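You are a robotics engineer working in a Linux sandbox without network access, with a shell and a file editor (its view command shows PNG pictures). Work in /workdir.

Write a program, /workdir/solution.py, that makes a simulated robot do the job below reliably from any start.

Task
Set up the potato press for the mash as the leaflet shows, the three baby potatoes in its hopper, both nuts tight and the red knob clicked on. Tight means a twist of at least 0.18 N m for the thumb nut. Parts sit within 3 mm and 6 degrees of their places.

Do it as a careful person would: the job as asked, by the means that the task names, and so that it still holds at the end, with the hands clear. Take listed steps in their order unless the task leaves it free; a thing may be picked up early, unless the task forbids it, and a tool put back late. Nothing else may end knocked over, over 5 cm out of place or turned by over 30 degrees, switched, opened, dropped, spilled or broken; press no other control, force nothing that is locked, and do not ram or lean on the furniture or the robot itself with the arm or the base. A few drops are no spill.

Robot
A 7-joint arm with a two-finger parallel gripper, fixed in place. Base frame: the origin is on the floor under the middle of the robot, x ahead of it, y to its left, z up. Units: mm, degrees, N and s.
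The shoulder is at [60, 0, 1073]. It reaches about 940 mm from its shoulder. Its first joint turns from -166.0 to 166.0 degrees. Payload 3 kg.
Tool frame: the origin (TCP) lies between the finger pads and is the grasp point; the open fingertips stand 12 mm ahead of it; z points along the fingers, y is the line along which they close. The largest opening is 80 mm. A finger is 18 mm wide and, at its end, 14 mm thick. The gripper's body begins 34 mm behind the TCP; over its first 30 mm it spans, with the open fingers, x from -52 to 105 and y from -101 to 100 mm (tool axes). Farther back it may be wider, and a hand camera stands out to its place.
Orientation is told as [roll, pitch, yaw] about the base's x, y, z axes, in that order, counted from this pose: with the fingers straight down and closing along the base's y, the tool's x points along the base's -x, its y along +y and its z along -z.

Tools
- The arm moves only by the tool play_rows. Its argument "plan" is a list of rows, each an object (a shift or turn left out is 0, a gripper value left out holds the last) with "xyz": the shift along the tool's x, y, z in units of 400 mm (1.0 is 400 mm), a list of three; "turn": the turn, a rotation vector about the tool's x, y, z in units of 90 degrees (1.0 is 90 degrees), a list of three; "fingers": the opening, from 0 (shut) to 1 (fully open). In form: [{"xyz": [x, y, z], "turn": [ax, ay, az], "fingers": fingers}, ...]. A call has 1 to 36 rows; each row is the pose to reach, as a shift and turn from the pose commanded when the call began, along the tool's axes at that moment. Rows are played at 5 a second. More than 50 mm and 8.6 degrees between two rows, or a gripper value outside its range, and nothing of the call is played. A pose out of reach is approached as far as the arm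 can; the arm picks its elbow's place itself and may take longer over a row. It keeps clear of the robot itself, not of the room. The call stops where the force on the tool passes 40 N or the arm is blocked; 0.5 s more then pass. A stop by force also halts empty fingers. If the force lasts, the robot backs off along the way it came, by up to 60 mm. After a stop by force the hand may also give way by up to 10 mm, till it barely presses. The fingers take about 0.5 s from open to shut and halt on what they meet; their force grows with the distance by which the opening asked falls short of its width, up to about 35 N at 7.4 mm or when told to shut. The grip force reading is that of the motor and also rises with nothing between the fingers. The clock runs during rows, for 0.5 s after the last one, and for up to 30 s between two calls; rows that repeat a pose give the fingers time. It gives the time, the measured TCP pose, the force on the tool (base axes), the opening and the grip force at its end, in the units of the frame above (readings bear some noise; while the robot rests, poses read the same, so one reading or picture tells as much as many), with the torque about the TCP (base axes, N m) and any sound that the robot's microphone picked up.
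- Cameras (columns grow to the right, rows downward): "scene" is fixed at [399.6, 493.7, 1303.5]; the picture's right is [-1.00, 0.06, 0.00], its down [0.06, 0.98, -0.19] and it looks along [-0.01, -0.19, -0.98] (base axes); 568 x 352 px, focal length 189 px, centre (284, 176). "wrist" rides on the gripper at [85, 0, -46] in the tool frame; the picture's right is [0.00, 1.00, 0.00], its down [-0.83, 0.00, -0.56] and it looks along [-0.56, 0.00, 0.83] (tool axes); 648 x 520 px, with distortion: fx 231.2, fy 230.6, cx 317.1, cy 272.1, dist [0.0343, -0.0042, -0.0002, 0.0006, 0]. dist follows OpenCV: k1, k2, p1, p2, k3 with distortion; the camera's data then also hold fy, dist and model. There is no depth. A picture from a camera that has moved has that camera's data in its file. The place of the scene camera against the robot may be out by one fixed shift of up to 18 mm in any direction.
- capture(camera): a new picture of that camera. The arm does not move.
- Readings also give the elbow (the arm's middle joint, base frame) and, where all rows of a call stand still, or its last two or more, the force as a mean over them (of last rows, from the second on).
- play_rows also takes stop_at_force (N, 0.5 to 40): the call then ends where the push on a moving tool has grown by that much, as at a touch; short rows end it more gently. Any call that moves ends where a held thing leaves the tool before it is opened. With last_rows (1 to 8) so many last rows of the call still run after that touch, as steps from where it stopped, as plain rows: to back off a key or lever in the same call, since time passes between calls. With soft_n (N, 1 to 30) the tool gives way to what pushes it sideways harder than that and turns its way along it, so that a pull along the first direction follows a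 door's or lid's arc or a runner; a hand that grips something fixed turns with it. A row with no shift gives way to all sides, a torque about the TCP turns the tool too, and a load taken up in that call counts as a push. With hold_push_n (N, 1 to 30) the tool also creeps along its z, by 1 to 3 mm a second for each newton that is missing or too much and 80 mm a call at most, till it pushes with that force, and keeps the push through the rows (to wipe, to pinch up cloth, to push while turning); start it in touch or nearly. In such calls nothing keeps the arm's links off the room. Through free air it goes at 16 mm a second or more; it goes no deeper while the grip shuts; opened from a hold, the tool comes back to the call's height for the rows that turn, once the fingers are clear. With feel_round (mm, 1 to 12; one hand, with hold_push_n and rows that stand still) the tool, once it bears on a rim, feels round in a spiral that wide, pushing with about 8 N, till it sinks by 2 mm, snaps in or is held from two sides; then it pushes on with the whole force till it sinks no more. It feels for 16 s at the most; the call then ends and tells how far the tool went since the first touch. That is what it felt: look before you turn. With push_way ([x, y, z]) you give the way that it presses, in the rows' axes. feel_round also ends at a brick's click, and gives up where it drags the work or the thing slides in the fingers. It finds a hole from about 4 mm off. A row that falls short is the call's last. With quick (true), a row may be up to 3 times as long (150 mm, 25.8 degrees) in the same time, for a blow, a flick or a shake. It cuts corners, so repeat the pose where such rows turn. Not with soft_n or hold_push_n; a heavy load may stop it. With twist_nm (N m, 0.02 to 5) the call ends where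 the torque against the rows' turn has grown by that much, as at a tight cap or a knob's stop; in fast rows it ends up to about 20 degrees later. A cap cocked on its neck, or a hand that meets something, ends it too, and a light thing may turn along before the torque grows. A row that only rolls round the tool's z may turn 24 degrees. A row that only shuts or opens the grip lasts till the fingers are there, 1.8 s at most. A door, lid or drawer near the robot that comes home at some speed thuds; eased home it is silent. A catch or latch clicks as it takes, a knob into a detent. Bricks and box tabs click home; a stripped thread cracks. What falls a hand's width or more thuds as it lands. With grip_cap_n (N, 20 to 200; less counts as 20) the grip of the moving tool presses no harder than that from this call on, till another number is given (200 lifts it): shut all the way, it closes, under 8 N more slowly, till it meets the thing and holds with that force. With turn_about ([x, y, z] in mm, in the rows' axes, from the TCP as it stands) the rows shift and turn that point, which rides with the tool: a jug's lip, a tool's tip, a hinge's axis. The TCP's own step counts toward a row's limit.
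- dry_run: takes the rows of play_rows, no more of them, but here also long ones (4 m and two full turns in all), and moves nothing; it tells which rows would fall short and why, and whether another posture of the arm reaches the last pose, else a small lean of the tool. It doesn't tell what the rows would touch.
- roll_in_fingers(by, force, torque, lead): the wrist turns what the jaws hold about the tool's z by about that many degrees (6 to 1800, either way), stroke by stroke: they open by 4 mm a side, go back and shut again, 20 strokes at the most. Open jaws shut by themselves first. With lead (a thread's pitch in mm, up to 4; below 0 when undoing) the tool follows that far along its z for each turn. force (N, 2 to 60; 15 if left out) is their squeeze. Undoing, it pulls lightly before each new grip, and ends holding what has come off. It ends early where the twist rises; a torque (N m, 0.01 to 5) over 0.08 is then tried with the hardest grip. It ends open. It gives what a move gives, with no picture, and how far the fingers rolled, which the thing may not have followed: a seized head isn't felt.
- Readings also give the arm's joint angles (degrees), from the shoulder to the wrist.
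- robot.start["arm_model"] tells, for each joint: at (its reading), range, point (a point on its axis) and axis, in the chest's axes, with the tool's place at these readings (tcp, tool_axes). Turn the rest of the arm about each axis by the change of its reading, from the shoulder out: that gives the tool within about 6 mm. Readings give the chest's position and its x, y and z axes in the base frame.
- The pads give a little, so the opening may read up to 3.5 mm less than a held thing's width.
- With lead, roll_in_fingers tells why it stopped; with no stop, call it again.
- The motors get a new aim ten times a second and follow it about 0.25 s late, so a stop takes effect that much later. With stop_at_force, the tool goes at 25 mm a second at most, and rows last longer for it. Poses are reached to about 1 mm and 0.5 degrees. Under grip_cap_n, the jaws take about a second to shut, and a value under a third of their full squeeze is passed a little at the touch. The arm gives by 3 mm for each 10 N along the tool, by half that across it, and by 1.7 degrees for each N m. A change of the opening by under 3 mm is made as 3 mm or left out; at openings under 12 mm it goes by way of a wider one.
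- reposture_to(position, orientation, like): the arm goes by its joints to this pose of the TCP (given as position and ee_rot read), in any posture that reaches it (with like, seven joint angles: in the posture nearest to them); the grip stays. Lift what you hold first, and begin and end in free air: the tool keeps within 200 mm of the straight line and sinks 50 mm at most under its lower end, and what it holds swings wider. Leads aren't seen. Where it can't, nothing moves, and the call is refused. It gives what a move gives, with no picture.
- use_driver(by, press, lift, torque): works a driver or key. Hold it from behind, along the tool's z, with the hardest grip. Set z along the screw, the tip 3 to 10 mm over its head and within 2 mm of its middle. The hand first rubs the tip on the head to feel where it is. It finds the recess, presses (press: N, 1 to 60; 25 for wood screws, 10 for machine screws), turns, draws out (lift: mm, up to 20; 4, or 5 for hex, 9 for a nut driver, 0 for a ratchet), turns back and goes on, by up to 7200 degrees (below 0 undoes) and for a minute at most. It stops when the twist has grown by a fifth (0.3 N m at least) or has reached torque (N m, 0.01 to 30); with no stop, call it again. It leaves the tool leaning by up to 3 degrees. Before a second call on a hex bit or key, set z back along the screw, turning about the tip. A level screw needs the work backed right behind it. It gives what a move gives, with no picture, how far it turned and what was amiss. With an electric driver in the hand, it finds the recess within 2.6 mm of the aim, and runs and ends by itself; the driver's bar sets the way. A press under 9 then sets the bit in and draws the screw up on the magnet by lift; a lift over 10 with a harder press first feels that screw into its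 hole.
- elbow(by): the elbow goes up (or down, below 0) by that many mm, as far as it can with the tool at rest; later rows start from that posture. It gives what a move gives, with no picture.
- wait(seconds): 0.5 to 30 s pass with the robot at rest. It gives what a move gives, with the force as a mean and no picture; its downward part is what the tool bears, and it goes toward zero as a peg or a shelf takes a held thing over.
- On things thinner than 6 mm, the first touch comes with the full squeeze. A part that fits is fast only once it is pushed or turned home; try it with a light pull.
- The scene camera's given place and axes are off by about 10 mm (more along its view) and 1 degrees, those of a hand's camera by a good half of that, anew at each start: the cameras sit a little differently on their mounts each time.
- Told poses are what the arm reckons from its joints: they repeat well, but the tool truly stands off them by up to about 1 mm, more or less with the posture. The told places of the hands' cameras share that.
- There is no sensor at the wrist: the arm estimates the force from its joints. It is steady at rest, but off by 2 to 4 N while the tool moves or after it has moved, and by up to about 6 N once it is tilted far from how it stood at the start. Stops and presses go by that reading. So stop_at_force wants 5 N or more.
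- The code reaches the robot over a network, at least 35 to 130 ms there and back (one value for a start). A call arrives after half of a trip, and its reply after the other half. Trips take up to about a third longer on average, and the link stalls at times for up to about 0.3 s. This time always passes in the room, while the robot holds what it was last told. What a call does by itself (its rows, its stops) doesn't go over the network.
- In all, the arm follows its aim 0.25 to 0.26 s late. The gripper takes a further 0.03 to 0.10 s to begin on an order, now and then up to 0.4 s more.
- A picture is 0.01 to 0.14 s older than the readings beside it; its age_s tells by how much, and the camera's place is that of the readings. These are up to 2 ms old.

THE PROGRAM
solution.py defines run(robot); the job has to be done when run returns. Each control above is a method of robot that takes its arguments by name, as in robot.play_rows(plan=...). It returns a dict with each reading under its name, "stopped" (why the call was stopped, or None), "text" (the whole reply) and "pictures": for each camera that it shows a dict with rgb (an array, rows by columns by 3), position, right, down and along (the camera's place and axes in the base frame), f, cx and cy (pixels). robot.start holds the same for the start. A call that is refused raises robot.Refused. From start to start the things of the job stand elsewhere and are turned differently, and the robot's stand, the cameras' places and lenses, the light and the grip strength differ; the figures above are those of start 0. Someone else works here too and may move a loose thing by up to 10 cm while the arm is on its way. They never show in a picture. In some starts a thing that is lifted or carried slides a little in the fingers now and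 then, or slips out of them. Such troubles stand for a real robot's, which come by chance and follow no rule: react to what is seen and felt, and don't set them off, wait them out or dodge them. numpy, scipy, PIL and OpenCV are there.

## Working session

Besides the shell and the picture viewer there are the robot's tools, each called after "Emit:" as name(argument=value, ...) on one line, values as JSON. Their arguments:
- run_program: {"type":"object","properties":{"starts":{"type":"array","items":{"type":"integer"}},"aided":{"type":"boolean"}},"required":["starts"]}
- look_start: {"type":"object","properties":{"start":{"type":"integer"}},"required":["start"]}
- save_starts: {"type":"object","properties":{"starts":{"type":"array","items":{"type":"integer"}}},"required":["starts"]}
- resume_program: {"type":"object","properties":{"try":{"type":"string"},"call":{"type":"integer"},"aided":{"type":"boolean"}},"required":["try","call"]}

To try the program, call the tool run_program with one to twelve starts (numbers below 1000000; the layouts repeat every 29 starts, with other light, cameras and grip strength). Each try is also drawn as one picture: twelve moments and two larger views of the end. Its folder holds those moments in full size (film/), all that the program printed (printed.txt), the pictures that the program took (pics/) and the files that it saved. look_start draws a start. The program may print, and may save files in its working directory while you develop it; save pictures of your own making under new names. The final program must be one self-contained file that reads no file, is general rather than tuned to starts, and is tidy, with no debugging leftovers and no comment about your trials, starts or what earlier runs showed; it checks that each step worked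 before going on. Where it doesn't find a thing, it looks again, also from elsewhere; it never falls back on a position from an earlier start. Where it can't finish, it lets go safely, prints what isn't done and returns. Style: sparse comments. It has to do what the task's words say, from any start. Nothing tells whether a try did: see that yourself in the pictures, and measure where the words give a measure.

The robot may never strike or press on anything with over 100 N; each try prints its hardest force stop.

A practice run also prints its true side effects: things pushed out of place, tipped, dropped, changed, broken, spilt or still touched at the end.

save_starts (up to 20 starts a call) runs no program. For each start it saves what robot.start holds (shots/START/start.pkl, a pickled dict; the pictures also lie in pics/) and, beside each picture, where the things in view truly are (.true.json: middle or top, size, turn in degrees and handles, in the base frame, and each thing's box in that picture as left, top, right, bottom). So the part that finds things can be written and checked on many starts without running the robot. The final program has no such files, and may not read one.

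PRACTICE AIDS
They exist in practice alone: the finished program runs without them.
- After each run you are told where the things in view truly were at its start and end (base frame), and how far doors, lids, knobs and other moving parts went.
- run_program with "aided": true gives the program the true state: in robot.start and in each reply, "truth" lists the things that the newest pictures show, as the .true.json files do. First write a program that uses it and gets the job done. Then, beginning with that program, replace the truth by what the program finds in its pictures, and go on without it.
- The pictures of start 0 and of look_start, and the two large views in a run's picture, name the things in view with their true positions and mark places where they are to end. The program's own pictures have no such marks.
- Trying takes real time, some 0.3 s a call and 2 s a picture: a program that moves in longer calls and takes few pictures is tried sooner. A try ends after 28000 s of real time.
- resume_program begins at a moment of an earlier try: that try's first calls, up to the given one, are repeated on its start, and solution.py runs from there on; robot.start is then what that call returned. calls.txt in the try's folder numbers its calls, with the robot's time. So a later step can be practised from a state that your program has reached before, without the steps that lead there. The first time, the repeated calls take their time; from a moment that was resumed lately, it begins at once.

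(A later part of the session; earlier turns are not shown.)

Emit:
run_program(starts=[200,201,202,203,204,205,206,207,208,209,210,211], aided=false)

```text
start 200: the program ran to its end; ended at 642 s after 378 calls; force stops 0; side effects: none; picture: runs/038_start200/film.png
truly, at the start (base frame, mm): catch bowl middle [761.0, 292.0, 815.0], turned -70.0 degrees; black spacer middle [607.0, -156.0, 820.0], turned -83.0 degrees; black spacer middle [598.0, -295.0, 820.0], turned -90.0 degrees; hopper cradle middle [773.0, -315.0, 797.0], turned -90.0 degrees; steel hopper middle [768.0, 95.0, 829.0], turned -90.0 degrees; ricing disc middle [611.0, 330.0, 802.0], turned -5.0 degrees; boiled baby potato middle [590.0, 155.0, 806.0], turned -92.0 degrees; boiled baby potato middle [655.0, 101.0, 806.0], turned -22.0 degrees; boiled baby potato middle [607.0, 59.0, 806.0], turned 47.0 degrees; plunger middle [728.0, -572.0, 826.0], turned 46.0 degrees; cross bar middle [666.0, -305.0, 798.0], turned -90.0 degrees; guide bush middle [598.0, -355.0, 801.0], turned -90.0 degrees; thumb nut middle [634.0, -544.0, 787.0], turned -88.0 degrees; thumb nut middle [556.0, -208.0, 799.0], turned -118.0 degrees; palm knob middle [810.0, -465.0, 805.0], turned -90.0 degrees
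truly, at the end (base frame, mm): catch bowl middle [700.0, -100.0, 829.0], turned -102.0 degrees; black spacer middle [698.0, -24.0, 834.0], turned -66.0 degrees; hopper cradle middle [699.0, -101.0, 867.0], turned 90.0 degrees; steel hopper middle [698.0, -100.0, 901.0], turned -101.0 degrees; ricing disc middle [698.0, -100.0, 887.0], turned -56.0 degrees; boiled baby potato middle [717.0, -115.0, 892.0], turned -121.0 degrees; plunger middle [728.0, -572.0, 826.0], turned 46.0 degrees; cross bar middle [666.0, -305.0, 798.0], turned -90.0 degrees; guide bush middle [598.0, -355.0, 801.0], turned -90.0 degrees; thumb nut middle [556.0, -208.0, 799.0], turned -118.0 degrees; palm knob middle [810.0, -465.0, 805.0], turned -90.0 degrees
Stopped, as the potato is not to be seen. Not done: potato, plunger, bar, bush, nut, nut, knob

start 201: the program ran to its end; ended at 1160 s after 515 calls; force stops 0; side effects: none; picture: runs/038_start201/film.png
truly, at the start (base frame, mm): catch bowl middle [295.0, 784.0, 815.0], turned -45.0 degrees; black spacer middle [548.0, 312.0, 820.0], turned -121.0 degrees; black spacer middle [452.0, 332.0, 820.0], turned 138.0 degrees; hopper cradle middle [698.0, 395.0, 797.0], turned -45.0 degrees; steel hopper middle [405.0, 681.0, 829.0], turned -45.0 degrees; ricing disc middle [121.0, 722.0, 803.0], turned -112.0 degrees; boiled baby potato middle [236.0, 598.0, 806.0], turned -47.0 degrees; boiled baby potato middle [321.0, 605.0, 806.0], turned 23.0 degrees; boiled baby potato middle [317.0, 542.0, 806.0], turned 92.0 degrees; plunger middle [762.0, 246.0, 838.0], turned -45.0 degrees; cross bar middle [616.0, 326.0, 798.0], turned -45.0 degrees; guide bush middle [603.0, 243.0, 801.0], turned -45.0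 degrees; thumb nut middle [731.0, 91.0, 787.0], turned -22.0 degrees; thumb nut middle [798.0, 164.0, 787.0], turned 112.0 degrees; palm knob middle [831.0, 315.0, 805.0], turned -45.0 degrees
truly, at the end (base frame, mm): catch bowl middle [493.0, 496.0, 829.0], turned -56.0 degrees; black spacer middle [547.0, 440.0, 834.0], turned -103.0 degrees; black spacer middle [440.0, 548.0, 834.0], turned 150.0 degrees; hopper cradle middle [494.0, 494.0, 867.0], turned -45.0 degrees; steel hopper middle [494.0, 494.0, 901.0], turned -39.0 degrees; plunger middle [494.0, 494.0, 956.0], turned -10.0 degrees; cross bar middle [493.0, 494.0, 955.0], turned -45.0 degrees; guide bush middle [494.0, 494.0, 960.0], turned 106.0 degrees; thumb nut middle [547.0, 440.0, 968.0], turned 106.0 degrees; thumb nut middle [440.0, 548.0, 968.0], turned 103.0 degrees; palm knob middle [494.0, 495.0, 1005.0], turned -10.0 degrees; press stand middle [493.0, 494.0, 881.0], turned -45.0 degrees; long pastry board middle [493.0, 494.0, 786.0], turned -45.0 degrees; measuring jug middle [763.0, 574.0, 833.0], turned -20.0 degrees

start 202: the program ran to its end; ended at 1171 s after 524 calls; force stops 0; side effects: none; picture: runs/038_start202/film.png
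truly, at the start (base frame, mm): catch bowl middle [300.0, 801.0, 815.0], turned -166.0 degrees; black spacer middle [504.0, 287.0, 820.0], turned -74.0 degrees; black spacer middle [674.0, 468.0, 820.0], turned -105.0 degrees; hopper cradle middle [734.0, 360.0, 797.0], turned -45.0 degrees; steel hopper middle [440.0, 646.0, 829.0], turned -45.0 degrees; ricing disc middle [218.0, 656.0, 804.0], turned -45.0 degrees; boiled baby potato middle [272.0, 562.0, 806.0], turned -47.0 degrees; boiled baby potato middle [356.0, 570.0, 806.0], turned 23.0 degrees; boiled baby potato middle [352.0, 506.0, 806.0], turned 92.0 degrees; plunger middle [798.0, 211.0, 838.0], turned -45.0 degrees; cross bar middle [651.0, 291.0, 798.0], turned -45.0 degrees; guide bush middle [638.0, 207.0, 801.0], turned -45.0 degrees; thumb nut middle [761.0, 75.0, 787.0], turned 4.0 degrees; thumb nut middle [829.0, 99.0, 787.0], turned -180.0 degrees; palm knob middle [866.0, 280.0, 805.0], turned -45.0 degrees; press stand middle [529.0, 458.0, 881.0], turned -45.0 degrees
truly, at the end (base frame, mm): catch bowl middle [528.0, 458.0, 829.0], turned 170.0 degrees; black spacer middle [582.0, 403.0, 834.0], turned -71.0 degrees; black spacer middle [475.0, 512.0, 834.0], turned -78.0 degrees; hopper cradle middle [529.0, 458.0, 867.0], turned -45.0 degrees; steel hopper middle [529.0, 458.0, 901.0], turned -39.0 degrees; plunger middle [530.0, 458.0, 956.0], turned -21.0 degrees; cross bar middle [528.0, 458.0, 955.0], turned -45.0 degrees; guide bush middle [529.0, 458.0, 960.0], turned -50.0 degrees; thumb nut middle [475.0, 512.0, 968.0], turned -31.0 degrees; thumb nut middle [582.0, 404.0, 968.0], turned -129.0 degrees; palm knob middle [530.0, 458.0, 1005.0], turned -20.0 degrees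; press stand middle [528.0, 458.0, 881.0], turned -45.0 degrees; long pastry board middle [529.0, 458.0, 786.0], turned -45.0 degrees; measuring jug middle [798.0, 539.0, 833.0], turned -20.0 degrees; press leaflet middle [601.0, 814.0, 913.0], turned -48.0 degrees

start 203: the program ran to its end; ended at 1196 s after 538 calls; force stops 0; side effects: none; picture: runs/038_start203/film.png
truly, at the start (base frame, mm): catch bowl middle [366.0, 713.0, 815.0], turned -45.0 degrees; black spacer middle [593.0, 253.0, 820.0], turned -45.0 degrees; black spacer middle [574.0, 219.0, 820.0], turned -150.0 degrees; hopper cradle middle [769.0, 324.0, 797.0], turned -45.0 degrees; steel hopper middle [476.0, 610.0, 829.0], turned -45.0 degrees; ricing disc middle [217.0, 674.0, 804.0], turned 2.0 degrees; boiled baby potato middle [307.0, 527.0, 806.0], turned -47.0 degrees; boiled baby potato middle [392.0, 534.0, 806.0], turned 23.0 degrees; boiled baby potato middle [388.0, 471.0, 806.0], turned 92.0 degrees; plunger middle [833.0, 175.0, 838.0], turned -45.0 degrees; cross bar middle [687.0, 255.0, 798.0], turned -45.0 degrees; guide bush middle [706.0, 439.0, 801.0], turned -69.0 degrees; thumb nut middle [718.0, 127.0, 799.0], turned -45.0 degrees; thumb nut middle [817.0, 45.0, 787.0], turned -96.0 degrees; palm knob middle [902.0, 244.0, 805.0], turned -45.0 degrees
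truly, at the end (base frame, mm): catch bowl middle [564.0, 419.0, 829.0], turned -69.0 degrees; black spacer middle [616.0, 365.0, 834.0], turned -40.0 degrees; black spacer middle [511.0, 474.0, 834.0], turned -130.0 degrees; hopper cradle middle [564.0, 419.0, 867.0], turned 134.0 degrees; steel hopper middle [563.0, 420.0, 901.0], turned -51.0 degrees; plunger middle [563.0, 419.0, 956.0], turned 9.0 degrees; cross bar middle [564.0, 420.0, 955.0], turned -46.0 degrees; guide bush middle [563.0, 420.0, 960.0], turned -58.0 degrees; thumb nut middle [616.0, 365.0, 968.0], turned 33.0 degrees; thumb nut middle [511.0, 475.0, 968.0], turned -122.0 degrees; palm knob middle [563.0, 420.0, 1005.0], turned -21.0 degrees; press stand middle [564.0, 420.0, 881.0], turned -46.0 degrees; long pastry board middle [564.0, 423.0, 786.0], turned -45.0 degrees; measuring jug middle [834.0, 503.0, 833.0], turned -20.0 degrees

start 204: the program ran to its end; ended at 1091 s after 482 calls; force stops 0; side effects: none; picture: runs/038_start204/film.png
truly, at the start (base frame, mm): catch bowl middle [224.0, 711.0, 815.0], turned -118.0 degrees; black spacer middle [451.0, 263.0, 820.0], turned 128.0 degrees; black spacer middle [438.0, 205.0, 820.0], turned -96.0 degrees; hopper cradle middle [663.0, 288.0, 797.0], turned -45.0 degrees; steel hopper middle [370.0, 575.0, 829.0], turned -45.0 degrees; ricing disc middle [97.0, 593.0, 804.0], turned -161.0 degrees; boiled baby potato middle [201.0, 491.0, 806.0], turned -47.0 degrees; boiled baby potato middle [286.0, 499.0, 806.0], turned 23.0 degrees; boiled baby potato middle [282.0, 436.0, 806.0], turned 92.0 degrees; plunger middle [827.0, 82.0, 826.0], turned -51.0 degrees; cross bar middle [581.0, 220.0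, 798.0], turned -45.0 degrees; guide bush middle [568.0, 136.0, 801.0], turned -45.0 degrees; thumb nut middle [612.0, 92.0, 799.0], turned -45.0 degrees; thumb nut middle [711.0, -16.0, 787.0], turned 38.0 degrees; palm knob middle [795.0, 209.0, 805.0], turned -45.0 degrees; press stand middle [458.0, 387.0, 881.0], turned -45.0 degrees
truly, at the end (base frame, mm): catch bowl middle [458.0, 386.0, 829.0], turned -144.0 degrees; black spacer middle [511.0, 332.0, 834.0], turned 129.0 degrees; black spacer middle [405.0, 440.0, 834.0], turned -71.0 degrees; hopper cradle middle [458.0, 386.0, 867.0], turned -46.0 degrees; steel hopper middle [458.0, 386.0, 901.0], turned -52.0 degrees; plunger middle [460.0, 386.0, 956.0], turned -18.0 degrees; cross bar middle [458.0, 386.0, 955.0], turned -46.0 degrees; guide bush middle [459.0, 386.0, 960.0], turned -46.0 degrees; thumb nut middle [406.0, 440.0, 968.0], turned 24.0 degrees; thumb nut middle [511.0, 331.0, 968.0], turned 101.0 degrees; palm knob middle [459.0, 386.0, 1005.0], turned -1.0 degrees; press stand middle [458.0, 386.0, 881.0], turned -46.0 degrees; long pastry board middle [458.0, 388.0, 786.0], turned -45.0 degrees; measuring jug middle [728.0, 468.0, 833.0], turned -20.0 degrees

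start 205: the program ran to its end; ended at 1081 s after 501 calls; force stops 0; side effects: none; picture: runs/038_start205/film.png
truly, at the start (base frame, mm): catch bowl middle [798.0, 503.0, 815.0], turned 93.0 degrees; black spacer middle [613.0, -62.0, 820.0], turned -22.0 degrees; black spacer middle [608.0, -3.0, 820.0], turned 35.0 degrees; hopper cradle middle [823.0, -115.0, 797.0], turned -90.0 degrees; steel hopper middle [818.0, 295.0, 829.0], turned -90.0 degrees; ricing disc middle [643.0, 517.0, 804.0], turned 35.0 degrees; boiled baby potato middle [640.0, 355.0, 806.0], turned -92.0 degrees; boiled baby potato middle [705.0, 301.0, 806.0], turned -22.0 degrees; boiled baby potato middle [657.0, 259.0, 806.0], turned 47.0 degrees; plunger middle [763.0, -265.0, 838.0], turned -90.0 degrees; cross bar middle [716.0, -105.0, 798.0], turned -90.0 degrees; guide bush middle [648.0, -155.0, 801.0], turned -90.0 degrees; thumb nut middle [648.0, -218.0, 799.0], turned -90.0 degrees; thumb nut middle [624.0, -329.0, 792.0], turned 107.0 degrees; palm knob middle [776.0, -377.0, 793.0], turned -12.0 degrees
truly, at the end (base frame, mm): catch bowl middle [747.0, 99.0, 829.0], turned 65.0 degrees; black spacer middle [748.0, 23.0, 834.0], turned -23.0 degrees; black spacer middle [748.0, 176.0, 834.0], turned 55.0 degrees; hopper cradle middle [748.0, 100.0, 867.0], turned -90.0 degrees; steel hopper middle [748.0, 99.0, 901.0], turned -120.0 degrees; plunger middle [749.0, 99.0, 956.0], turned -60.0 degrees; cross bar middle [748.0, 100.0, 955.0], turned -90.0 degrees; guide bush middle [749.0, 100.0, 960.0], turned -150.0 degrees; thumb nut middle [748.0, 24.0, 968.0], turned -48.0 degrees; thumb nut middle [748.0, 176.0, 968.0], turned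 -123.0 degrees; palm knob middle [750.0, 99.0, 1005.0], turned 29.0 degrees; press stand middle [748.0, 100.0, 881.0], turned -90.0 degrees; long pastry board middle [748.0, 100.0, 786.0], turned -90.0 degrees; measuring jug middle [996.0, -34.0, 833.0], turned -65.0 degrees

start 206: the program ran to its end; ended at 1032 s after 467 calls; force stops 0; side effects: none; picture: runs/038_start206/film.png
truly, at the start (base frame, mm): catch bowl middle [203.0, 820.0, 812.0], turned -53.0 degrees; black spacer middle [590.0, 458.0, 820.0], turned 29.0 degrees; black spacer middle [418.0, 299.0, 820.0], turned 176.0 degrees; hopper cradle middle [663.0, 359.0, 797.0], turned -45.0 degrees; steel hopper middle [370.0, 646.0, 829.0], turned -45.0 degrees; ricing disc middle [102.0, 705.0, 803.0], turned -141.0 degrees; boiled baby potato middle [201.0, 562.0, 806.0], turned -47.0 degrees; boiled baby potato middle [286.0, 569.0, 806.0], turned 23.0 degrees; boiled baby potato middle [282.0, 506.0, 806.0], turned 92.0 degrees; plunger middle [727.0, 211.0, 838.0], turned -45.0 degrees; cross bar middle [581.0, 291.0, 798.0], turned -45.0 degrees; guide bush middle [475.0, 283.0, 801.0], turned -116.0 degrees; thumb nut middle [759.0, 124.0, 787.0], turned -151.0 degrees; thumb nut middle [723.0, 69.0, 787.0], turned 127.0 degrees; palm knob middle [795.0, 279.0, 805.0], turned -45.0 degrees
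truly, at the end (base frame, mm): catch bowl middle [457.0, 459.0, 829.0], turned -109.0 degrees; black spacer middle [405.0, 512.0, 834.0], turned 55.0 degrees; black spacer middle [512.0, 405.0, 834.0], turned -167.0 degrees; hopper cradle middle [459.0, 458.0, 867.0], turned -45.0 degrees; steel hopper middle [459.0, 458.0, 901.0], turned -50.0 degrees; plunger middle [459.0, 458.0, 956.0], turned -10.0 degrees; cross bar middle [458.0, 458.0, 955.0], turned -45.0 degrees; guide bush middle [458.0, 458.0, 960.0], turned -154.0 degrees; thumb nut middle [404.0, 512.0, 968.0], turned -146.0 degrees; thumb nut middle [512.0, 404.0, 968.0], turned 169.0 degrees; palm knob middle [459.0, 458.0, 1005.0], turned 10.0 degrees; press stand middle [458.0, 458.0, 881.0], turned -45.0 degrees; long pastry board middle [458.0, 458.0, 786.0], turned -45.0 degrees; measuring jug middle [728.0, 539.0, 833.0], turned -20.0 degrees

start 207: the program ran to its end; ended at 1076 s after 484 calls; force stops 0; side effects: none; picture: runs/038_start207/film.png
truly, at the start (base frame, mm): catch bowl middle [763.0, 295.0, 815.0], turned -90.0 degrees; black spacer middle [594.0, -129.0, 820.0], turned 145.0 degrees; black spacer middle [598.0, -245.0, 820.0], turned -90.0 degrees; hopper cradle middle [773.0, -265.0, 797.0], turned -90.0 degrees; steel hopper middle [768.0, 145.0, 829.0], turned -90.0 degrees; ricing disc middle [636.0, 349.0, 804.0], turned -173.0 degrees; boiled baby potato middle [590.0, 205.0, 806.0], turned -92.0 degrees; boiled baby potato middle [655.0, 151.0, 806.0], turned -22.0 degrees; boiled baby potato middle [607.0, 109.0, 806.0], turned 47.0 degrees; plunger middle [718.0, -521.0, 826.0], turned -78.0 degrees; cross bar middle [666.0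, -255.0, 798.0], turned -90.0 degrees; guide bush middle [576.0, -182.0, 801.0], turned 138.0 degrees; thumb nut middle [598.0, -368.0, 799.0], turned -90.0 degrees; thumb nut middle [598.0, -428.0, 799.0], turned -90.0 degrees; palm knob middle [600.0, -502.0, 793.0], turned -168.0 degrees
truly, at the end (base frame, mm): catch bowl middle [699.0, -51.0, 829.0], turned -111.0 degrees; black spacer middle [698.0, 26.0, 834.0], turned 161.0 degrees; black spacer middle [698.0, -127.0, 834.0], turned -79.0 degrees; hopper cradle middle [698.0, -51.0, 867.0], turned -90.0 degrees; steel hopper middle [698.0, -51.0, 901.0], turned -102.0 degrees; plunger middle [699.0, -51.0, 956.0], turned -38.0 degrees; cross bar middle [698.0, -50.0, 955.0], turned 90.0 degrees; guide bush middle [699.0, -51.0, 960.0], turned 98.0 degrees; thumb nut middle [698.0, 26.0, 968.0], turned -27.0 degrees; thumb nut middle [698.0, -126.0, 968.0], turned -28.0 degrees; palm knob middle [699.0, -51.0, 1005.0], turned 162.0 degrees; press stand middle [698.0, -50.0, 881.0], turned -90.0 degrees; long pastry board middle [698.0, -50.0, 786.0], turned -90.0 degrees; measuring jug middle [946.0, -184.0, 833.0], turned -65.0 degrees; press leaflet middle [979.0, 163.0, 913.0], turned -92.0 degrees

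start 208: the program ran to its end; ended at 1151 s after 524 calls; force stops 0; side effects: none; picture: runs/038_start208/film.png
truly, at the start (base frame, mm): catch bowl middle [144.0, 827.0, 815.0], turned 36.0 degrees; black spacer middle [309.0, 367.0, 820.0], turned 66.0 degrees; black spacer middle [346.0, 334.0, 820.0], turned 4.0 degrees; hopper cradle middle [557.0, 395.0, 797.0], turned -45.0 degrees; steel hopper middle [264.0, 681.0, 829.0], turned -45.0 degrees; ricing disc middle [16.0, 693.0, 804.0], turned 35.0 degrees; boiled baby potato middle [95.0, 598.0, 806.0], turned -47.0 degrees; boiled baby potato middle [180.0, 605.0, 806.0], turned 23.0 degrees; boiled baby potato middle [176.0, 542.0, 806.0], turned 92.0 degrees; plunger middle [621.0, 246.0, 838.0], turned -45.0 degrees; cross bar middle [474.0, 326.0, 798.0], turned -45.0 degrees; guide bush middle [462.0, 243.0, 801.0], turned -45.0 degrees; thumb nut middle [555.0, 86.0, 790.0], turned -152.0 degrees; thumb nut middle [673.0, 141.0, 787.0], turned -163.0 degrees; palm knob middle [689.0, 315.0, 805.0], turned -45.0 degrees; press stand middle [352.0, 494.0, 881.0], turned -45.0 degrees
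truly, at the end (base frame, mm): catch bowl middle [352.0, 495.0, 829.0], turned 21.0 degrees; black spacer middle [405.0, 440.0, 834.0], turned 62.0 degrees; hopper cradle middle [353.0, 494.0, 867.0], turned -45.0 degrees; steel hopper middle [352.0, 495.0, 901.0], turned -49.0 degrees; plunger middle [353.0, 495.0, 956.0], turned -20.0 degrees; cross bar middle [352.0, 494.0, 955.0], turned -45.0 degrees; guide bush middle [353.0, 494.0, 960.0], turned 126.0 degrees; thumb nut middle [299.0, 548.0, 968.0], turned -173.0 degrees; thumb nut middle [406.0, 440.0, 968.0], turned -107.0 degrees; palm knob middle [353.0, 495.0, 1005.0], turned 20.0 degrees; press stand middle [352.0, 494.0, 881.0], turned -45.0 degrees; long pastry board middle [352.0, 494.0, 786.0], turned -45.0 degrees; measuring jug middle [622.0, 574.0, 833.0], turned -20.0 degrees

start 209: the program ran to its end; ended at 1258 s after 625 calls; force stops 0; side effects: none; picture: runs/038_start209/film.png
truly, at the start (base frame, mm): catch bowl middle [225.0, 713.0, 815.0], turned -45.0 degrees; black spacer middle [400.0, 311.0, 820.0], turned 87.0 degrees; black spacer middle [703.0, 75.0, 808.0], turned -151.0 degrees; hopper cradle middle [628.0, 324.0, 797.0], turned -45.0 degrees; steel hopper middle [334.0, 610.0, 829.0], turned -45.0 degrees; ricing disc middle [71.0, 655.0, 804.0], turned 91.0 degrees; boiled baby potato middle [166.0, 527.0, 806.0], turned -47.0 degrees; boiled baby potato middle [250.0, 534.0, 806.0], turned 23.0 degrees; boiled baby potato middle [246.0, 471.0, 806.0], turned 92.0 degrees; plunger middle [692.0, 175.0, 838.0], turned -45.0 degrees; cross bar middle [545.0, 255.0, 798.0], turned -45.0 degrees; guide bush middle [646.0, 23.0, 790.0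], turned -155.0 degrees; thumb nut middle [577.0, 127.0, 799.0], turned -45.0 degrees; thumb nut middle [619.0, 85.0, 799.0], turned -45.0 degrees; palm knob middle [771.0, 121.0, 793.0], turned 130.0 degrees; press stand middle [423.0, 423.0, 881.0], turned -45.0 degrees
truly, at the end (base frame, mm): catch bowl middle [422.0, 423.0, 829.0], turned -88.0 degrees; black spacer middle [370.0, 477.0, 834.0], turned 112.0 degrees; black spacer middle [476.0, 368.0, 834.0], turned -109.0 degrees; hopper cradle middle [422.0, 423.0, 867.0], turned -45.0 degrees; steel hopper middle [422.0, 423.0, 901.0], turned -50.0 degrees; plunger middle [423.0, 423.0, 956.0], turned -11.0 degrees; cross bar middle [423.0, 423.0, 955.0], turned -45.0 degrees; guide bush middle [423.0, 424.0, 960.0], turned 75.0 degrees; thumb nut middle [476.0, 369.0, 968.0], turned 0.0 degrees; thumb nut middle [369.0, 477.0, 968.0], turned 41.0 degrees; palm knob middle [423.0, 423.0, 1005.0], turned -126.0 degrees; press stand middle [423.0, 423.0, 881.0], turned -45.0 degrees; long pastry board middle [423.0, 423.0, 786.0], turned -45.0 degrees; measuring jug middle [692.0, 503.0, 833.0], turned -20.0 degrees; press leaflet middle [485.0, 792.0, 913.0], turned -39.0 degrees

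start 210: the program ran to its end; ended at 1276 s after 606 calls; force stops 0; side effects: none; picture: runs/038_start210/film.png
truly, at the start (base frame, mm): catch bowl middle [331.0, 748.0, 815.0], turned -45.0 degrees; black spacer middle [527.0, 291.0, 820.0], turned 62.0 degrees; black spacer middle [477.0, 334.0, 820.0], turned 130.0 degrees; hopper cradle middle [734.0, 359.0, 797.0], turned -45.0 degrees; steel hopper middle [441.0, 646.0, 829.0], turned -45.0 degrees; ricing disc middle [192.0, 695.0, 804.0], turned -25.0 degrees; boiled baby potato middle [272.0, 562.0, 806.0], turned -47.0 degrees; boiled baby potato middle [356.0, 569.0, 806.0], turned 23.0 degrees; boiled baby potato middle [352.0, 506.0, 806.0], turned 92.0 degrees; plunger middle [798.0, 211.0, 838.0], turned -45.0 degrees; cross bar middle [651.0, 291.0, 798.0], turned -45.0 degrees; guide bush middle [639.0, 207.0, 801.0], turned -45.0 degrees; thumb nut middle [745.0, 62.0, 787.0], turned 180.0 degrees; thumb nut middle [858.0, 145.0, 787.0], turned -161.0 degrees; palm knob middle [866.0, 279.0, 805.0], turned -45.0 degrees
truly, at the end (base frame, mm): catch bowl middle [530.0, 457.0, 829.0], turned -68.0 degrees; black spacer middle [582.0, 404.0, 834.0], turned 68.0 degrees; black spacer middle [476.0, 512.0, 834.0], turned 143.0 degrees; hopper cradle middle [530.0, 457.0, 867.0], turned -45.0 degrees; steel hopper middle [530.0, 457.0, 901.0], turned -40.0 degrees; plunger middle [530.0, 457.0, 956.0], turned -20.0 degrees; cross bar middle [529.0, 458.0, 955.0], turned -45.0 degrees; guide bush middle [530.0, 458.0, 960.0], turned 100.0 degrees; thumb nut middle [583.0, 404.0, 968.0], turned 153.0 degrees; thumb nut middle [476.0, 512.0, 968.0], turned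 -34.0 degrees; palm knob middle [530.0, 457.0, 1005.0], turned -20.0 degrees; press stand middle [529.0, 458.0, 881.0], turned -45.0 degrees; long pastry board middle [529.0, 458.0, 786.0], turned -45.0 degrees; measuring jug middle [799.0, 539.0, 833.0], turned -20.0 degrees

start 211: the program ran to its end; ended at 1092 s after 507 calls; force stops 0; side effects: none; picture: runs/038_start211/film.png
truly, at the start (base frame, mm): catch bowl middle [225.0, 783.0, 815.0], turned -45.0 degrees; black spacer middle [384.0, 351.0, 820.0], turned 131.0 degrees; black spacer middle [447.0, 272.0, 820.0], turned 150.0 degrees; hopper cradle middle [628.0, 395.0, 797.0], turned -45.0 degrees; steel hopper middle [334.0, 681.0, 829.0], turned -45.0 degrees; ricing disc middle [112.0, 692.0, 804.0], turned -45.0 degrees; boiled baby potato middle [166.0, 598.0, 806.0], turned -47.0 degrees; boiled baby potato middle [250.0, 605.0, 806.0], turned 23.0 degrees; boiled baby potato middle [246.0, 542.0, 806.0], turned 92.0 degrees; plunger middle [692.0, 246.0, 838.0], turned -45.0 degrees; cross bar middle [545.0, 326.0, 798.0], turned -45.0 degrees; guide bush middle [443.0, 335.0, 801.0], turned 125.0 degrees; thumb nut middle [577.0, 198.0, 799.0], turned -45.0 degrees; thumb nut middle [669.0, 112.0, 787.0], turned -64.0 degrees; palm knob middle [760.0, 315.0, 805.0], turned -45.0 degrees; press stand middle [423.0, 494.0, 881.0], turned -45.0 degrees
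truly, at the end (base frame, mm): catch bowl middle [422.0, 494.0, 829.0], turned -62.0 degrees; black spacer middle [476.0, 439.0, 834.0], turned 166.0 degrees; hopper cradle middle [423.0, 493.0, 867.0], turned -45.0 degrees; steel hopper middle [423.0, 493.0, 901.0], turned -51.0 degrees; plunger middle [422.0, 493.0, 955.0], turned -19.0 degrees; cross bar middle [423.0, 493.0, 955.0], turned -45.0 degrees; guide bush middle [422.0, 493.0, 961.0], turned 152.0 degrees; thumb nut middle [476.0, 439.0, 968.0], turned -1.0 degrees; thumb nut middle [369.0, 547.0, 968.0], turned -69.0 degrees; palm knob middle [420.0, 492.0, 1004.0], turned 14.0 degrees; press stand middle [423.0, 493.0, 881.0], turned -45.0 degrees; long pastry board middle [423.0, 494.0, 786.0], turned -45.0 degrees; measuring jug middle [692.0, 574.0, 833.0], turned -20.0 degrees
```

```bash
cd /workdir && cp solution.py sol_038.py && ls runs/038_start200 runs/038_start200/film && ls runs/038_start200/pics | wc -l && wc -l runs/038_start200/calls.txt && sed -n '95,378p' runs/038_start200/calls.txt | cut -c1-130 | awk '{printf "%s | ", $0; if (NR%4==0) print ""}' | head -80
```

```text
runs/038_start200:
calls.txt
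film
film.png
pics
printed.txt
solution.py

runs/038_start200/film:
00_0s.png
01_24s.png
02_53s.png
03_106s.png
04_137s.png
05_174s.png
06_227s.png
07_273s.png
08_353s.png
09_454s.png
10_534s.png
11_642s.png
192
378 runs/038_start200/calls.txt
95 189.0 s play_rows | 96 190.8 s play_rows | 97 190.9 s capture | 98 192.2 s play_rows | 
99 194.6 s play_rows | 100 194.7 s capture | 101 198.1 s play_rows | 102 200.3 s play_rows | 
103 200.4 s capture | 104 201.5 s play_rows | 105 203.5 s play_rows | 106 204.4 s play_rows | 
107 204.8 s capture | 108 206.7 s play_rows | 109 208.5 s play_rows | 110 213.9 s play_rows | 
111 214.8 s play_rows | 112 216.0 s play_rows | 113 216.1 s capture | 114 219.9 s play_rows | 
115 227.1 s play_rows | 116 227.3 s capture | 117 232.3 s play_rows | 118 234.3 s play_rows | 
119 234.4 s capture | 120 236.0 s play_rows | 121 236.8 s play_rows | 122 238.2 s reposture_to | 
123 242.2 s play_rows | 124 242.3 s capture | 125 245.3 s play_rows | 126 247.3 s play_rows | 
127 247.4 s capture | 128 248.5 s play_rows | 129 250.5 s play_rows | 130 251.5 s play_rows | 
131 251.6 s capture | 132 253.5 s play_rows | 133 255.2 s play_rows | 134 257.1 s play_rows | 
135 258.9 s play_rows | 136 259.0 s capture | 137 261.4 s play_rows | 138 263.4 s play_rows | 
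139 263.4 s capture | 140 265.4 s play_rows | 141 267.2 s play_rows | 142 267.3 s capture | 
143 273.3 s play_rows | 144 276.5 s play_rows | 145 278.5 s play_rows | 146 278.6 s capture | 
147 279.5 s play_rows | 148 281.5 s play_rows | 149 282.5 s play_rows | 150 282.6 s capture | 
151 284.5 s play_rows | 152 286.2 s play_rows | 153 289.4 s play_rows | 154 291.1 s play_rows | 
155 291.1 s capture | 156 293.0 s play_rows | 157 297.4 s play_rows | 158 298.4 s play_rows | 
159 300.2 s play_rows | 160 300.3 s capture | 161 318.4 s play_rows | 162 320.4 s play_rows | 
163 322.4 s play_rows | 164 322.4 s capture | 165 323.9 s play_rows | 166 325.9 s play_rows | 
167 326.9 s play_rows | 168 328.0 s wait | 169 328.8 s play_rows | 170 329.9 s play_rows | 
171 331.0 s wait | 172 332.3 s play_rows | 173 333.3 s play_rows | 174 334.4 s wait | 
175 335.2 s play_rows | 176 336.2 s play_rows | 177 337.3 s wait | 178 339.1 s play_rows | 
179 340.8 s play_rows | 180 342.9 s play_rows | 181 344.1 s play_rows | 182 345.3 s play_rows | 
183 347.1 s play_rows | 184 347.9 s play_rows | 185 349.7 s play_rows | 186 351.8 s play_rows | 
187 352.9 s play_rows | 188 353.0 s capture | 189 354.1 s play_rows | 190 356.4 s play_rows | 
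191 359.3 s play_rows | 192 360.5 s play_rows | 193 360.5 s capture | 194 362.9 s play_rows | 
195 363.0 s capture | 196 365.5 s play_rows | 197 365.6 s capture | 198 367.9 s play_rows | 
199 368.0 s capture | 200 370.3 s play_rows | 201 370.4 s capture | 202 387.0 s play_rows | 
203 388.6 s play_rows | 204 388.7 s capture | 205 405.0 s play_rows | 206 407.0 s play_rows | 
207 407.1 s capture | 208 408.0 s play_rows | 209 410.0 s play_rows | 210 411.0 s play_rows | 
211 412.1 s wait | 212 413.4 s play_rows | 213 414.4 s play_rows | 214 415.5 s wait | 
215 416.4 s play_rows | 216 417.4 s play_rows | 217 418.6 s wait | 218 419.9 s play_rows | 
219 420.9 s play_rows | 220 421.9 s wait | 221 422.9 s play_rows | 222 423.9 s play_rows | 
223 425.0 s wait | 224 425.8 s play_rows | 225 426.8 s play_rows | 226 427.9 s wait | 
227 428.9 s play_rows | 228 429.9 s play_rows | 229 430.9 s wait | 230 432.2 s play_rows | 
231 433.2 s play_rows | 232 434.3 s wait | 233 435.1 s play_rows | 234 436.3 s play_rows | 
235 437.4 s wait | 236 439.1 s play_rows | 237 440.9 s play_rows | 238 443.3 s play_rows | 
239 444.5 s play_rows | 240 445.7 s play_rows | 241 447.5 s play_rows | 242 448.5 s play_rows | 
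243 450.3 s play_rows | 244 452.3 s play_rows | 245 453.5 s play_rows | 246 453.6 s capture | 
247 457.9 s play_rows | 248 459.9 s play_rows | 249 460.0 s capture | 250 461.4 s play_rows | 
251 463.4 s play_rows | 252 464.4 s play_rows | 253 465.4 s wait | 254 466.4 s play_rows | 
255 467.4 s play_rows | 256 468.5 s wait | 257 469.3 s play_rows | 258 470.3 s play_rows | 
259 471.4 s wait | 260 472.6 s play_rows | 261 473.6 s play_rows | 262 474.7 s wait | 
263 475.7 s play_rows | 264 476.7 s play_rows | 265 477.8 s wait | 266 478.6 s play_rows | 
267 479.4 s play_rows | 268 480.5 s wait | 269 481.4 s play_rows | 270 482.5 s play_rows | 
271 483.5 s wait | 272 485.3 s play_rows | 273 487.0 s play_rows | 274 488.9 s play_rows | 
275 490.1 s play_rows | 276 491.4 s play_rows | 277 493.2 s play_rows | 278 494.2 s play_rows | 
279 496.2 s play_rows | 280 498.4 s play_rows | 281 499.6 s play_rows | 282 499.7 s capture | 
283 500.7 s play_rows | 284 502.9 s play_rows | 285 505.8 s play_rows | 286 507.0 s play_rows | 
287 507.1 s capture | 288 509.4 s play_rows | 289 509.5 s capture | 290 511.7 s play_rows | 
291 511.8 s capture | 292 514.1 s play_rows | 293 514.2 s capture | 294 516.5 s play_rows | 
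295 516.6 s capture | 296 518.0 s play_rows | 297 520.4 s play_rows | 298 525.1 s play_rows | 
299 526.9 s play_rows | 300 527.0 s capture | 301 529.4 s play_rows | 302 529.4 s capture | 
303 531.8 s play_rows | 304 531.9 s capture | 305 534.2 s play_rows | 306 534.3 s capture | 
307 536.6 s play_rows | 308 536.7 s capture | 309 538.1 s play_rows | 310 540.5 s play_rows | 
311 541.3 s play_rows | 312 546.3 s play_rows | 313 546.4 s capture | 314 548.7 s play_rows | 
315 548.8 s capture | 316 551.1 s play_rows | 317 551.2 s capture | 318 553.5 s play_rows | 
319 553.6 s capture | 320 555.9 s play_rows | 321 556.0 s capture | 322 557.2 s play_rows | 
323 559.6 s play_rows | 324 564.3 s play_rows | 325 565.9 s play_rows | 326 566.0 s capture | 
327 568.4 s play_rows | 328 568.4 s capture | 329 570.8 s play_rows | 330 570.9 s capture | 
331 573.2 s play_rows | 332 573.3 s capture | 333 575.6 s play_rows | 334 575.7 s capture | 
335 577.1 s play_rows | 336 579.3 s play_rows | 337 583.9 s play_rows | 338 585.7 s play_rows | 
339 585.8 s capture | 340 588.2 s play_rows | 341 588.2 s capture | 342 590.6 s play_rows | 
343 590.6 s capture | 344 593.0 s play_rows | 345 593.1 s capture | 346 595.4 s play_rows | 
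347 595.5 s capture | 348 596.8 s play_rows | 349 599.0 s play_rows | 350 599.8 s play_rows | 
351 604.8 s play_rows | 352 604.9 s capture | 353 605.9 s play_rows | 354 607.3 s reposture_to | 
355 609.5 s play_rows | 356 609.6 s capture | 357 611.9 s play_rows | 358 612.0 s capture | 
359 614.4 s play_rows | 360 614.5 s capture | 361 616.9 s play_rows | 362 616.9 s capture | 
363 618.4 s play_rows | 364 620.6 s play_rows | 365 625.4 s play_rows | 366 627.2 s play_rows | 
367 627.3 s capture | 368 629.6 s play_rows | 369 629.7 s capture | 370 632.0 s play_rows | 
371 632.1 s capture | 372 634.5 s play_rows | 373 634.5 s capture | 374 636.9 s play_rows | 
375 637.0 s capture | 376 638.3 s play_rows | 377 640.7 s play_rows | 378 642.3 s play_rows | 
```

View /workdir/runs/038_start200/film.png

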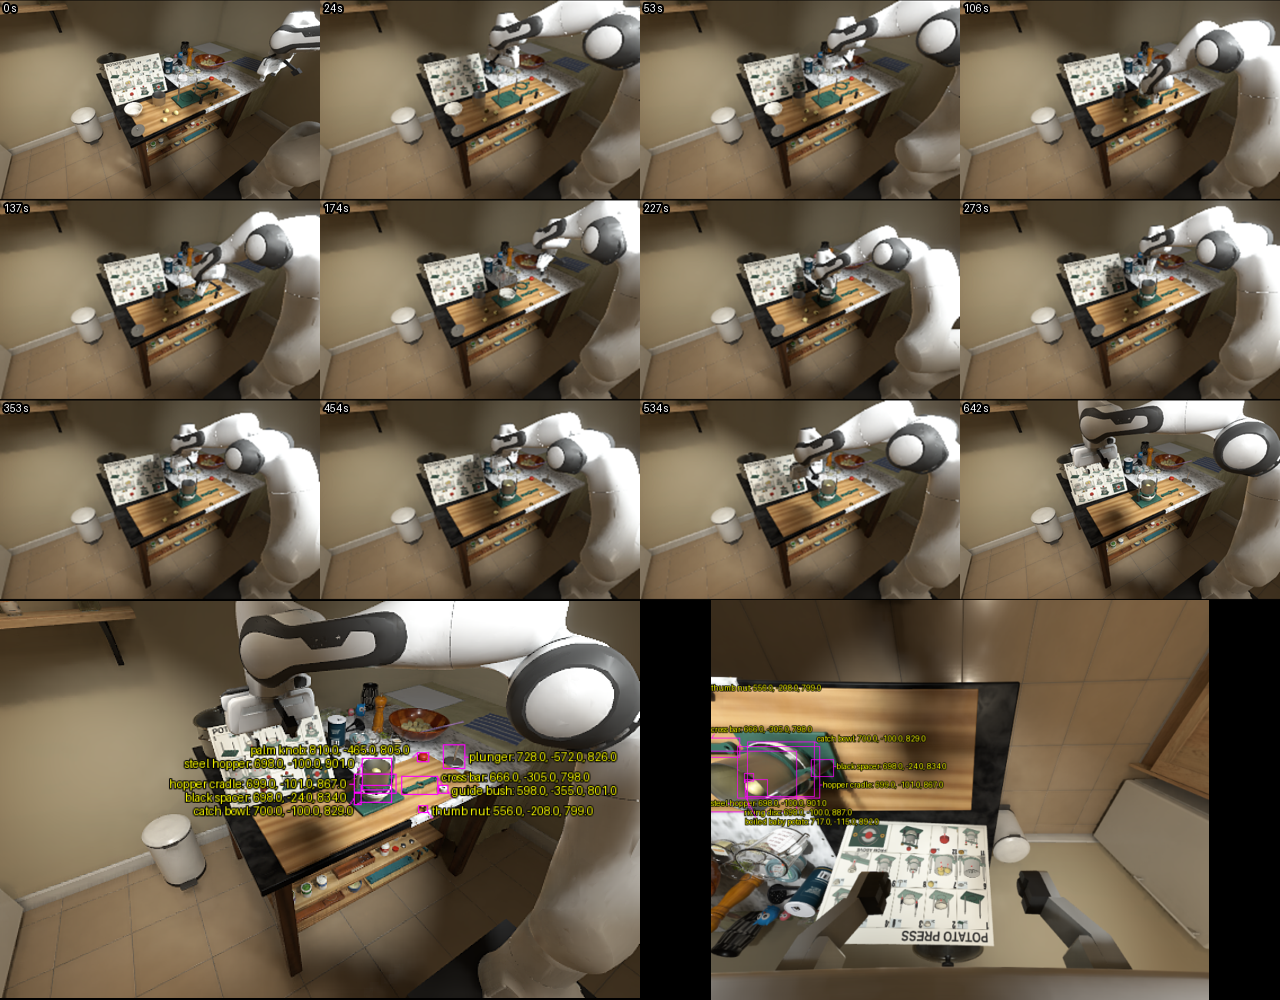

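```bash
cd /workdir && ls runs/038_start200/pics | grep png | tr '\n' ' ' | cut -c1-1800; cat dev.py | head -60; sed -n 1,40p x6.py
```

```text
000_scene.png 000_wrist.png 002_wrist.png 006_wrist.png 011_wrist.png 013_wrist.png 015_wrist.png 018_wrist.png 021_wrist.png 023_wrist.png 026_wrist.png 028_wrist.png 031_wrist.png 033_wrist.png 038_wrist.png 042_wrist.png 047_wrist.png 056_wrist.png 059_wrist.png 063_wrist.png 067_wrist.png 069_wrist.png 073_wrist.png 077_wrist.png 083_wrist.png 087_wrist.png 090_wrist.png 093_wrist.png 097_wrist.png 101_wrist.png 109_wrist.png 113_wrist.png 116_wrist.png 119_wrist.png 123_wrist.png 127_wrist.png 134_wrist.png 138_wrist.png 141_wrist.png 147_wrist.png 150_wrist.png 154_wrist.png 160_wrist.png 163_wrist.png 166_wrist.png 171_wrist.png 175_wrist.png 181_wrist.png 186_wrist.png 191_wrist.png 217_wrist.png 222_wrist.png 224_wrist.png 226_wrist.png 228_wrist.png 230_wrist.png 234_wrist.png 237_wrist.png 279_wrist.png 282_wrist.png 316_wrist.png 322_wrist.png 324_wrist.png 326_wrist.png 328_wrist.png 330_wrist.png 335_wrist.png 337_wrist.png 339_wrist.png 342_wrist.png 344_wrist.png 349_wrist.png 351_wrist.png 353_wrist.png 355_wrist.png 357_wrist.png 363_wrist.png 365_wrist.png 367_wrist.png 369_wrist.png 371_wrist.png 376_wrist.png 378_wrist.png 380_wrist.png 382_wrist.png 385_wrist.png 390_wrist.png 394_wrist.png 396_wrist.png 398_wrist.png 400_wrist.png 406_wrist.png 408_wrist.png 410_wrist.png 412_wrist.png 414_wrist.png 
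import glob,pickle,sys,time,os
exec(''.join(open(f).read() for f in sorted(glob.glob('/workdir/src/*.py'))))
np.set_printoptions(suppress=True,precision=2,linewidth=200)
def L(f): return pickle.load(open(f,'rb'))
def mount(x): return Pose(x[:3],Rotation.from_rotvec(x[3:6],degrees=True).as_matrix())
def oldview(f,m=Pose()):
    d=L(f); v=View(d['pic'],Pose(d['p'],d['R']),80,m); v.truth=d['truth']; return v
def overlay(v,items,centre=None,half=60,size=480,label=''):
    c=v.project(centre if centre is not None else items[0][1](items[0][0].middle)); k=size/(2*half)
    M=np.array([[k,0,size/2-k*c[0]],[0,k,size/2-k*c[1]]])
    im=cv2.warpAffine(np.ascontiguousarray(v.rgb[...,::-1]),M,(size,size),flags=cv2.INTER_CUBIC)
    im=(255*(im/255.)**0.75).astype(np.uint8)
    for sh,po in items:
        o=Outline(sh,po,v,most=2000)
        for q,w in zip(v.project(po(o.points))@M[:,:2].T+M[:,2],o.weight): cv2.circle(im,tuple((q*8).astype(int)),8,(255,0,255),-1,cv2.LINE_AA,3)
    cv2.putText(im,label,(4,16),0,0.5,(0,255,255),1); return im
def sheet(ims,cols,f='v/a.png'):
    ims=list(ims)
    while len(ims)%cols: ims.append(ims[0]*0)
    cv2.imwrite(f,np.vstack([np.hstack(ims[i:i+cols]) for i in range(0,len(ims),cols)]))
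NAMES={'catch bowl':'bowl','black spacer':'spacer','hopper cradle':'cradle','steel hopper':'hopper','ricing disc':'disc','boiled baby potato':'potato','plunger':'plunger','cross bar':'bar','guide bush':'bush','thumb nut':'nut','palm knob':'knob','press stand':'stand'}
SV='s0 s1 s2 s3 s4 c0 c1 c2 c3 c4 c5'.split()
DIRS=sorted(glob.glob('/workdir/runs/010_*')+glob.glob('/workdir/runs/013_*'))
def survey(d):
    c=L(d+'/cache.pkl'); m=Pose(*c['m']); return [oldview(f'{d}/{n}.pkl',m) for n in SV],[(k,Pose(t,R)) for k,t,R in c['truth']]
import json
def runviews(d):
    """views of a debug run, index as in its log (1-based -> list index-1)"""
    M=L(d+'/meta.pkl'); fs=sorted(f for f in glob.glob(d+'/pics/*_wrist.png') if not f.endswith('/000_wrist.png')); fs=fs[len(fs)-len(M):]
    class Lazy:
        meta=M
        def __len__(s): return len(M)
        def __getitem__(s,i):
            m=M[i-1]; f=fs[i-1]; j=json.load(open(f[:-4]+'.json')); j['rgb']=cv2.imread(f)[...,::-1]
            mo=M[-1]['mount']; v=View(j,Pose(*m['tool']),m['opening'],Pose(*mo),M[-1].get('wood',USUAL_WOOD)); v.truth=m['truth']; v.file=f
            v.things=[Thing(k,Pose(*p),s_) for k,p,s_ in m['things']]; v.load=None if m['load'] is None else v.things[m['load']]
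            v.held=m['held'] and Pose(*m['held']); v.seen_held=m.get('seen_held') and Pose(*m['seen_held']); v.board=m['board'] and Pose(*m['board']); return v
    return Lazy()
def crop(v,c,half=100,size=400,label=''):
    return overlay(v,[],c,half,size,label)


def restore(job, d, i):
    M = pickle.load(open('/workdir/runs/' + d + '/meta.pkl', 'rb')); m = M[i - 1]
    job.mount, job.wood, job.board = Pose(*M[-1]['mount']), M[-1]['wood'], Pose(*m['board'])
    job.things = [Thing(k, Pose(*p), s) for k, p, s in m['things']]
    job.stand = job.things[0]


def run(robot):
    job = Job(robot); t = robot.start['time_s']
    kinds = [s.kind for s in STEPS]
    try:
        if abs(t - 445.9) < 1:
            restore(job, '032_start139', 52)
            job.measure_plunger()
            for k in ('bar', 'bush', 'knob'):
                job.carry_out(STEPS[kinds.index(k)])
        else:
            restore(job, '032_start136', 77)
            job.recover('resumed')
            job.things.remove(max([t for t in job.things if t.kind == 'nut'], key=lambda t: t.pose.t[0]))
            PARTS['nut'] = 1
            job.carry_out(STEPS[kinds.index('nut')])
    except Mishap as m:
        print('stopped', m)
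        job.free_hand()
    job.arm.move(within_reach(job.arm.pose.shifted(60 * Z)))
```

```bash
cd /workdir && cat > t36.py <<'EOF'
import cv2,numpy as np
d='runs/038_start200/pics/'
ims=[]
for n in (217,279,316):
    im=cv2.imread(d+'%03d_wrist.png'%n); ims.append(cv2.resize(im[110:330,210:430],(520,520),interpolation=cv2.INTER_CUBIC))
cv2.imwrite('v/a.png',np.hstack(ims))
EOF
python3 t36.py
```

```text
(no output)
```

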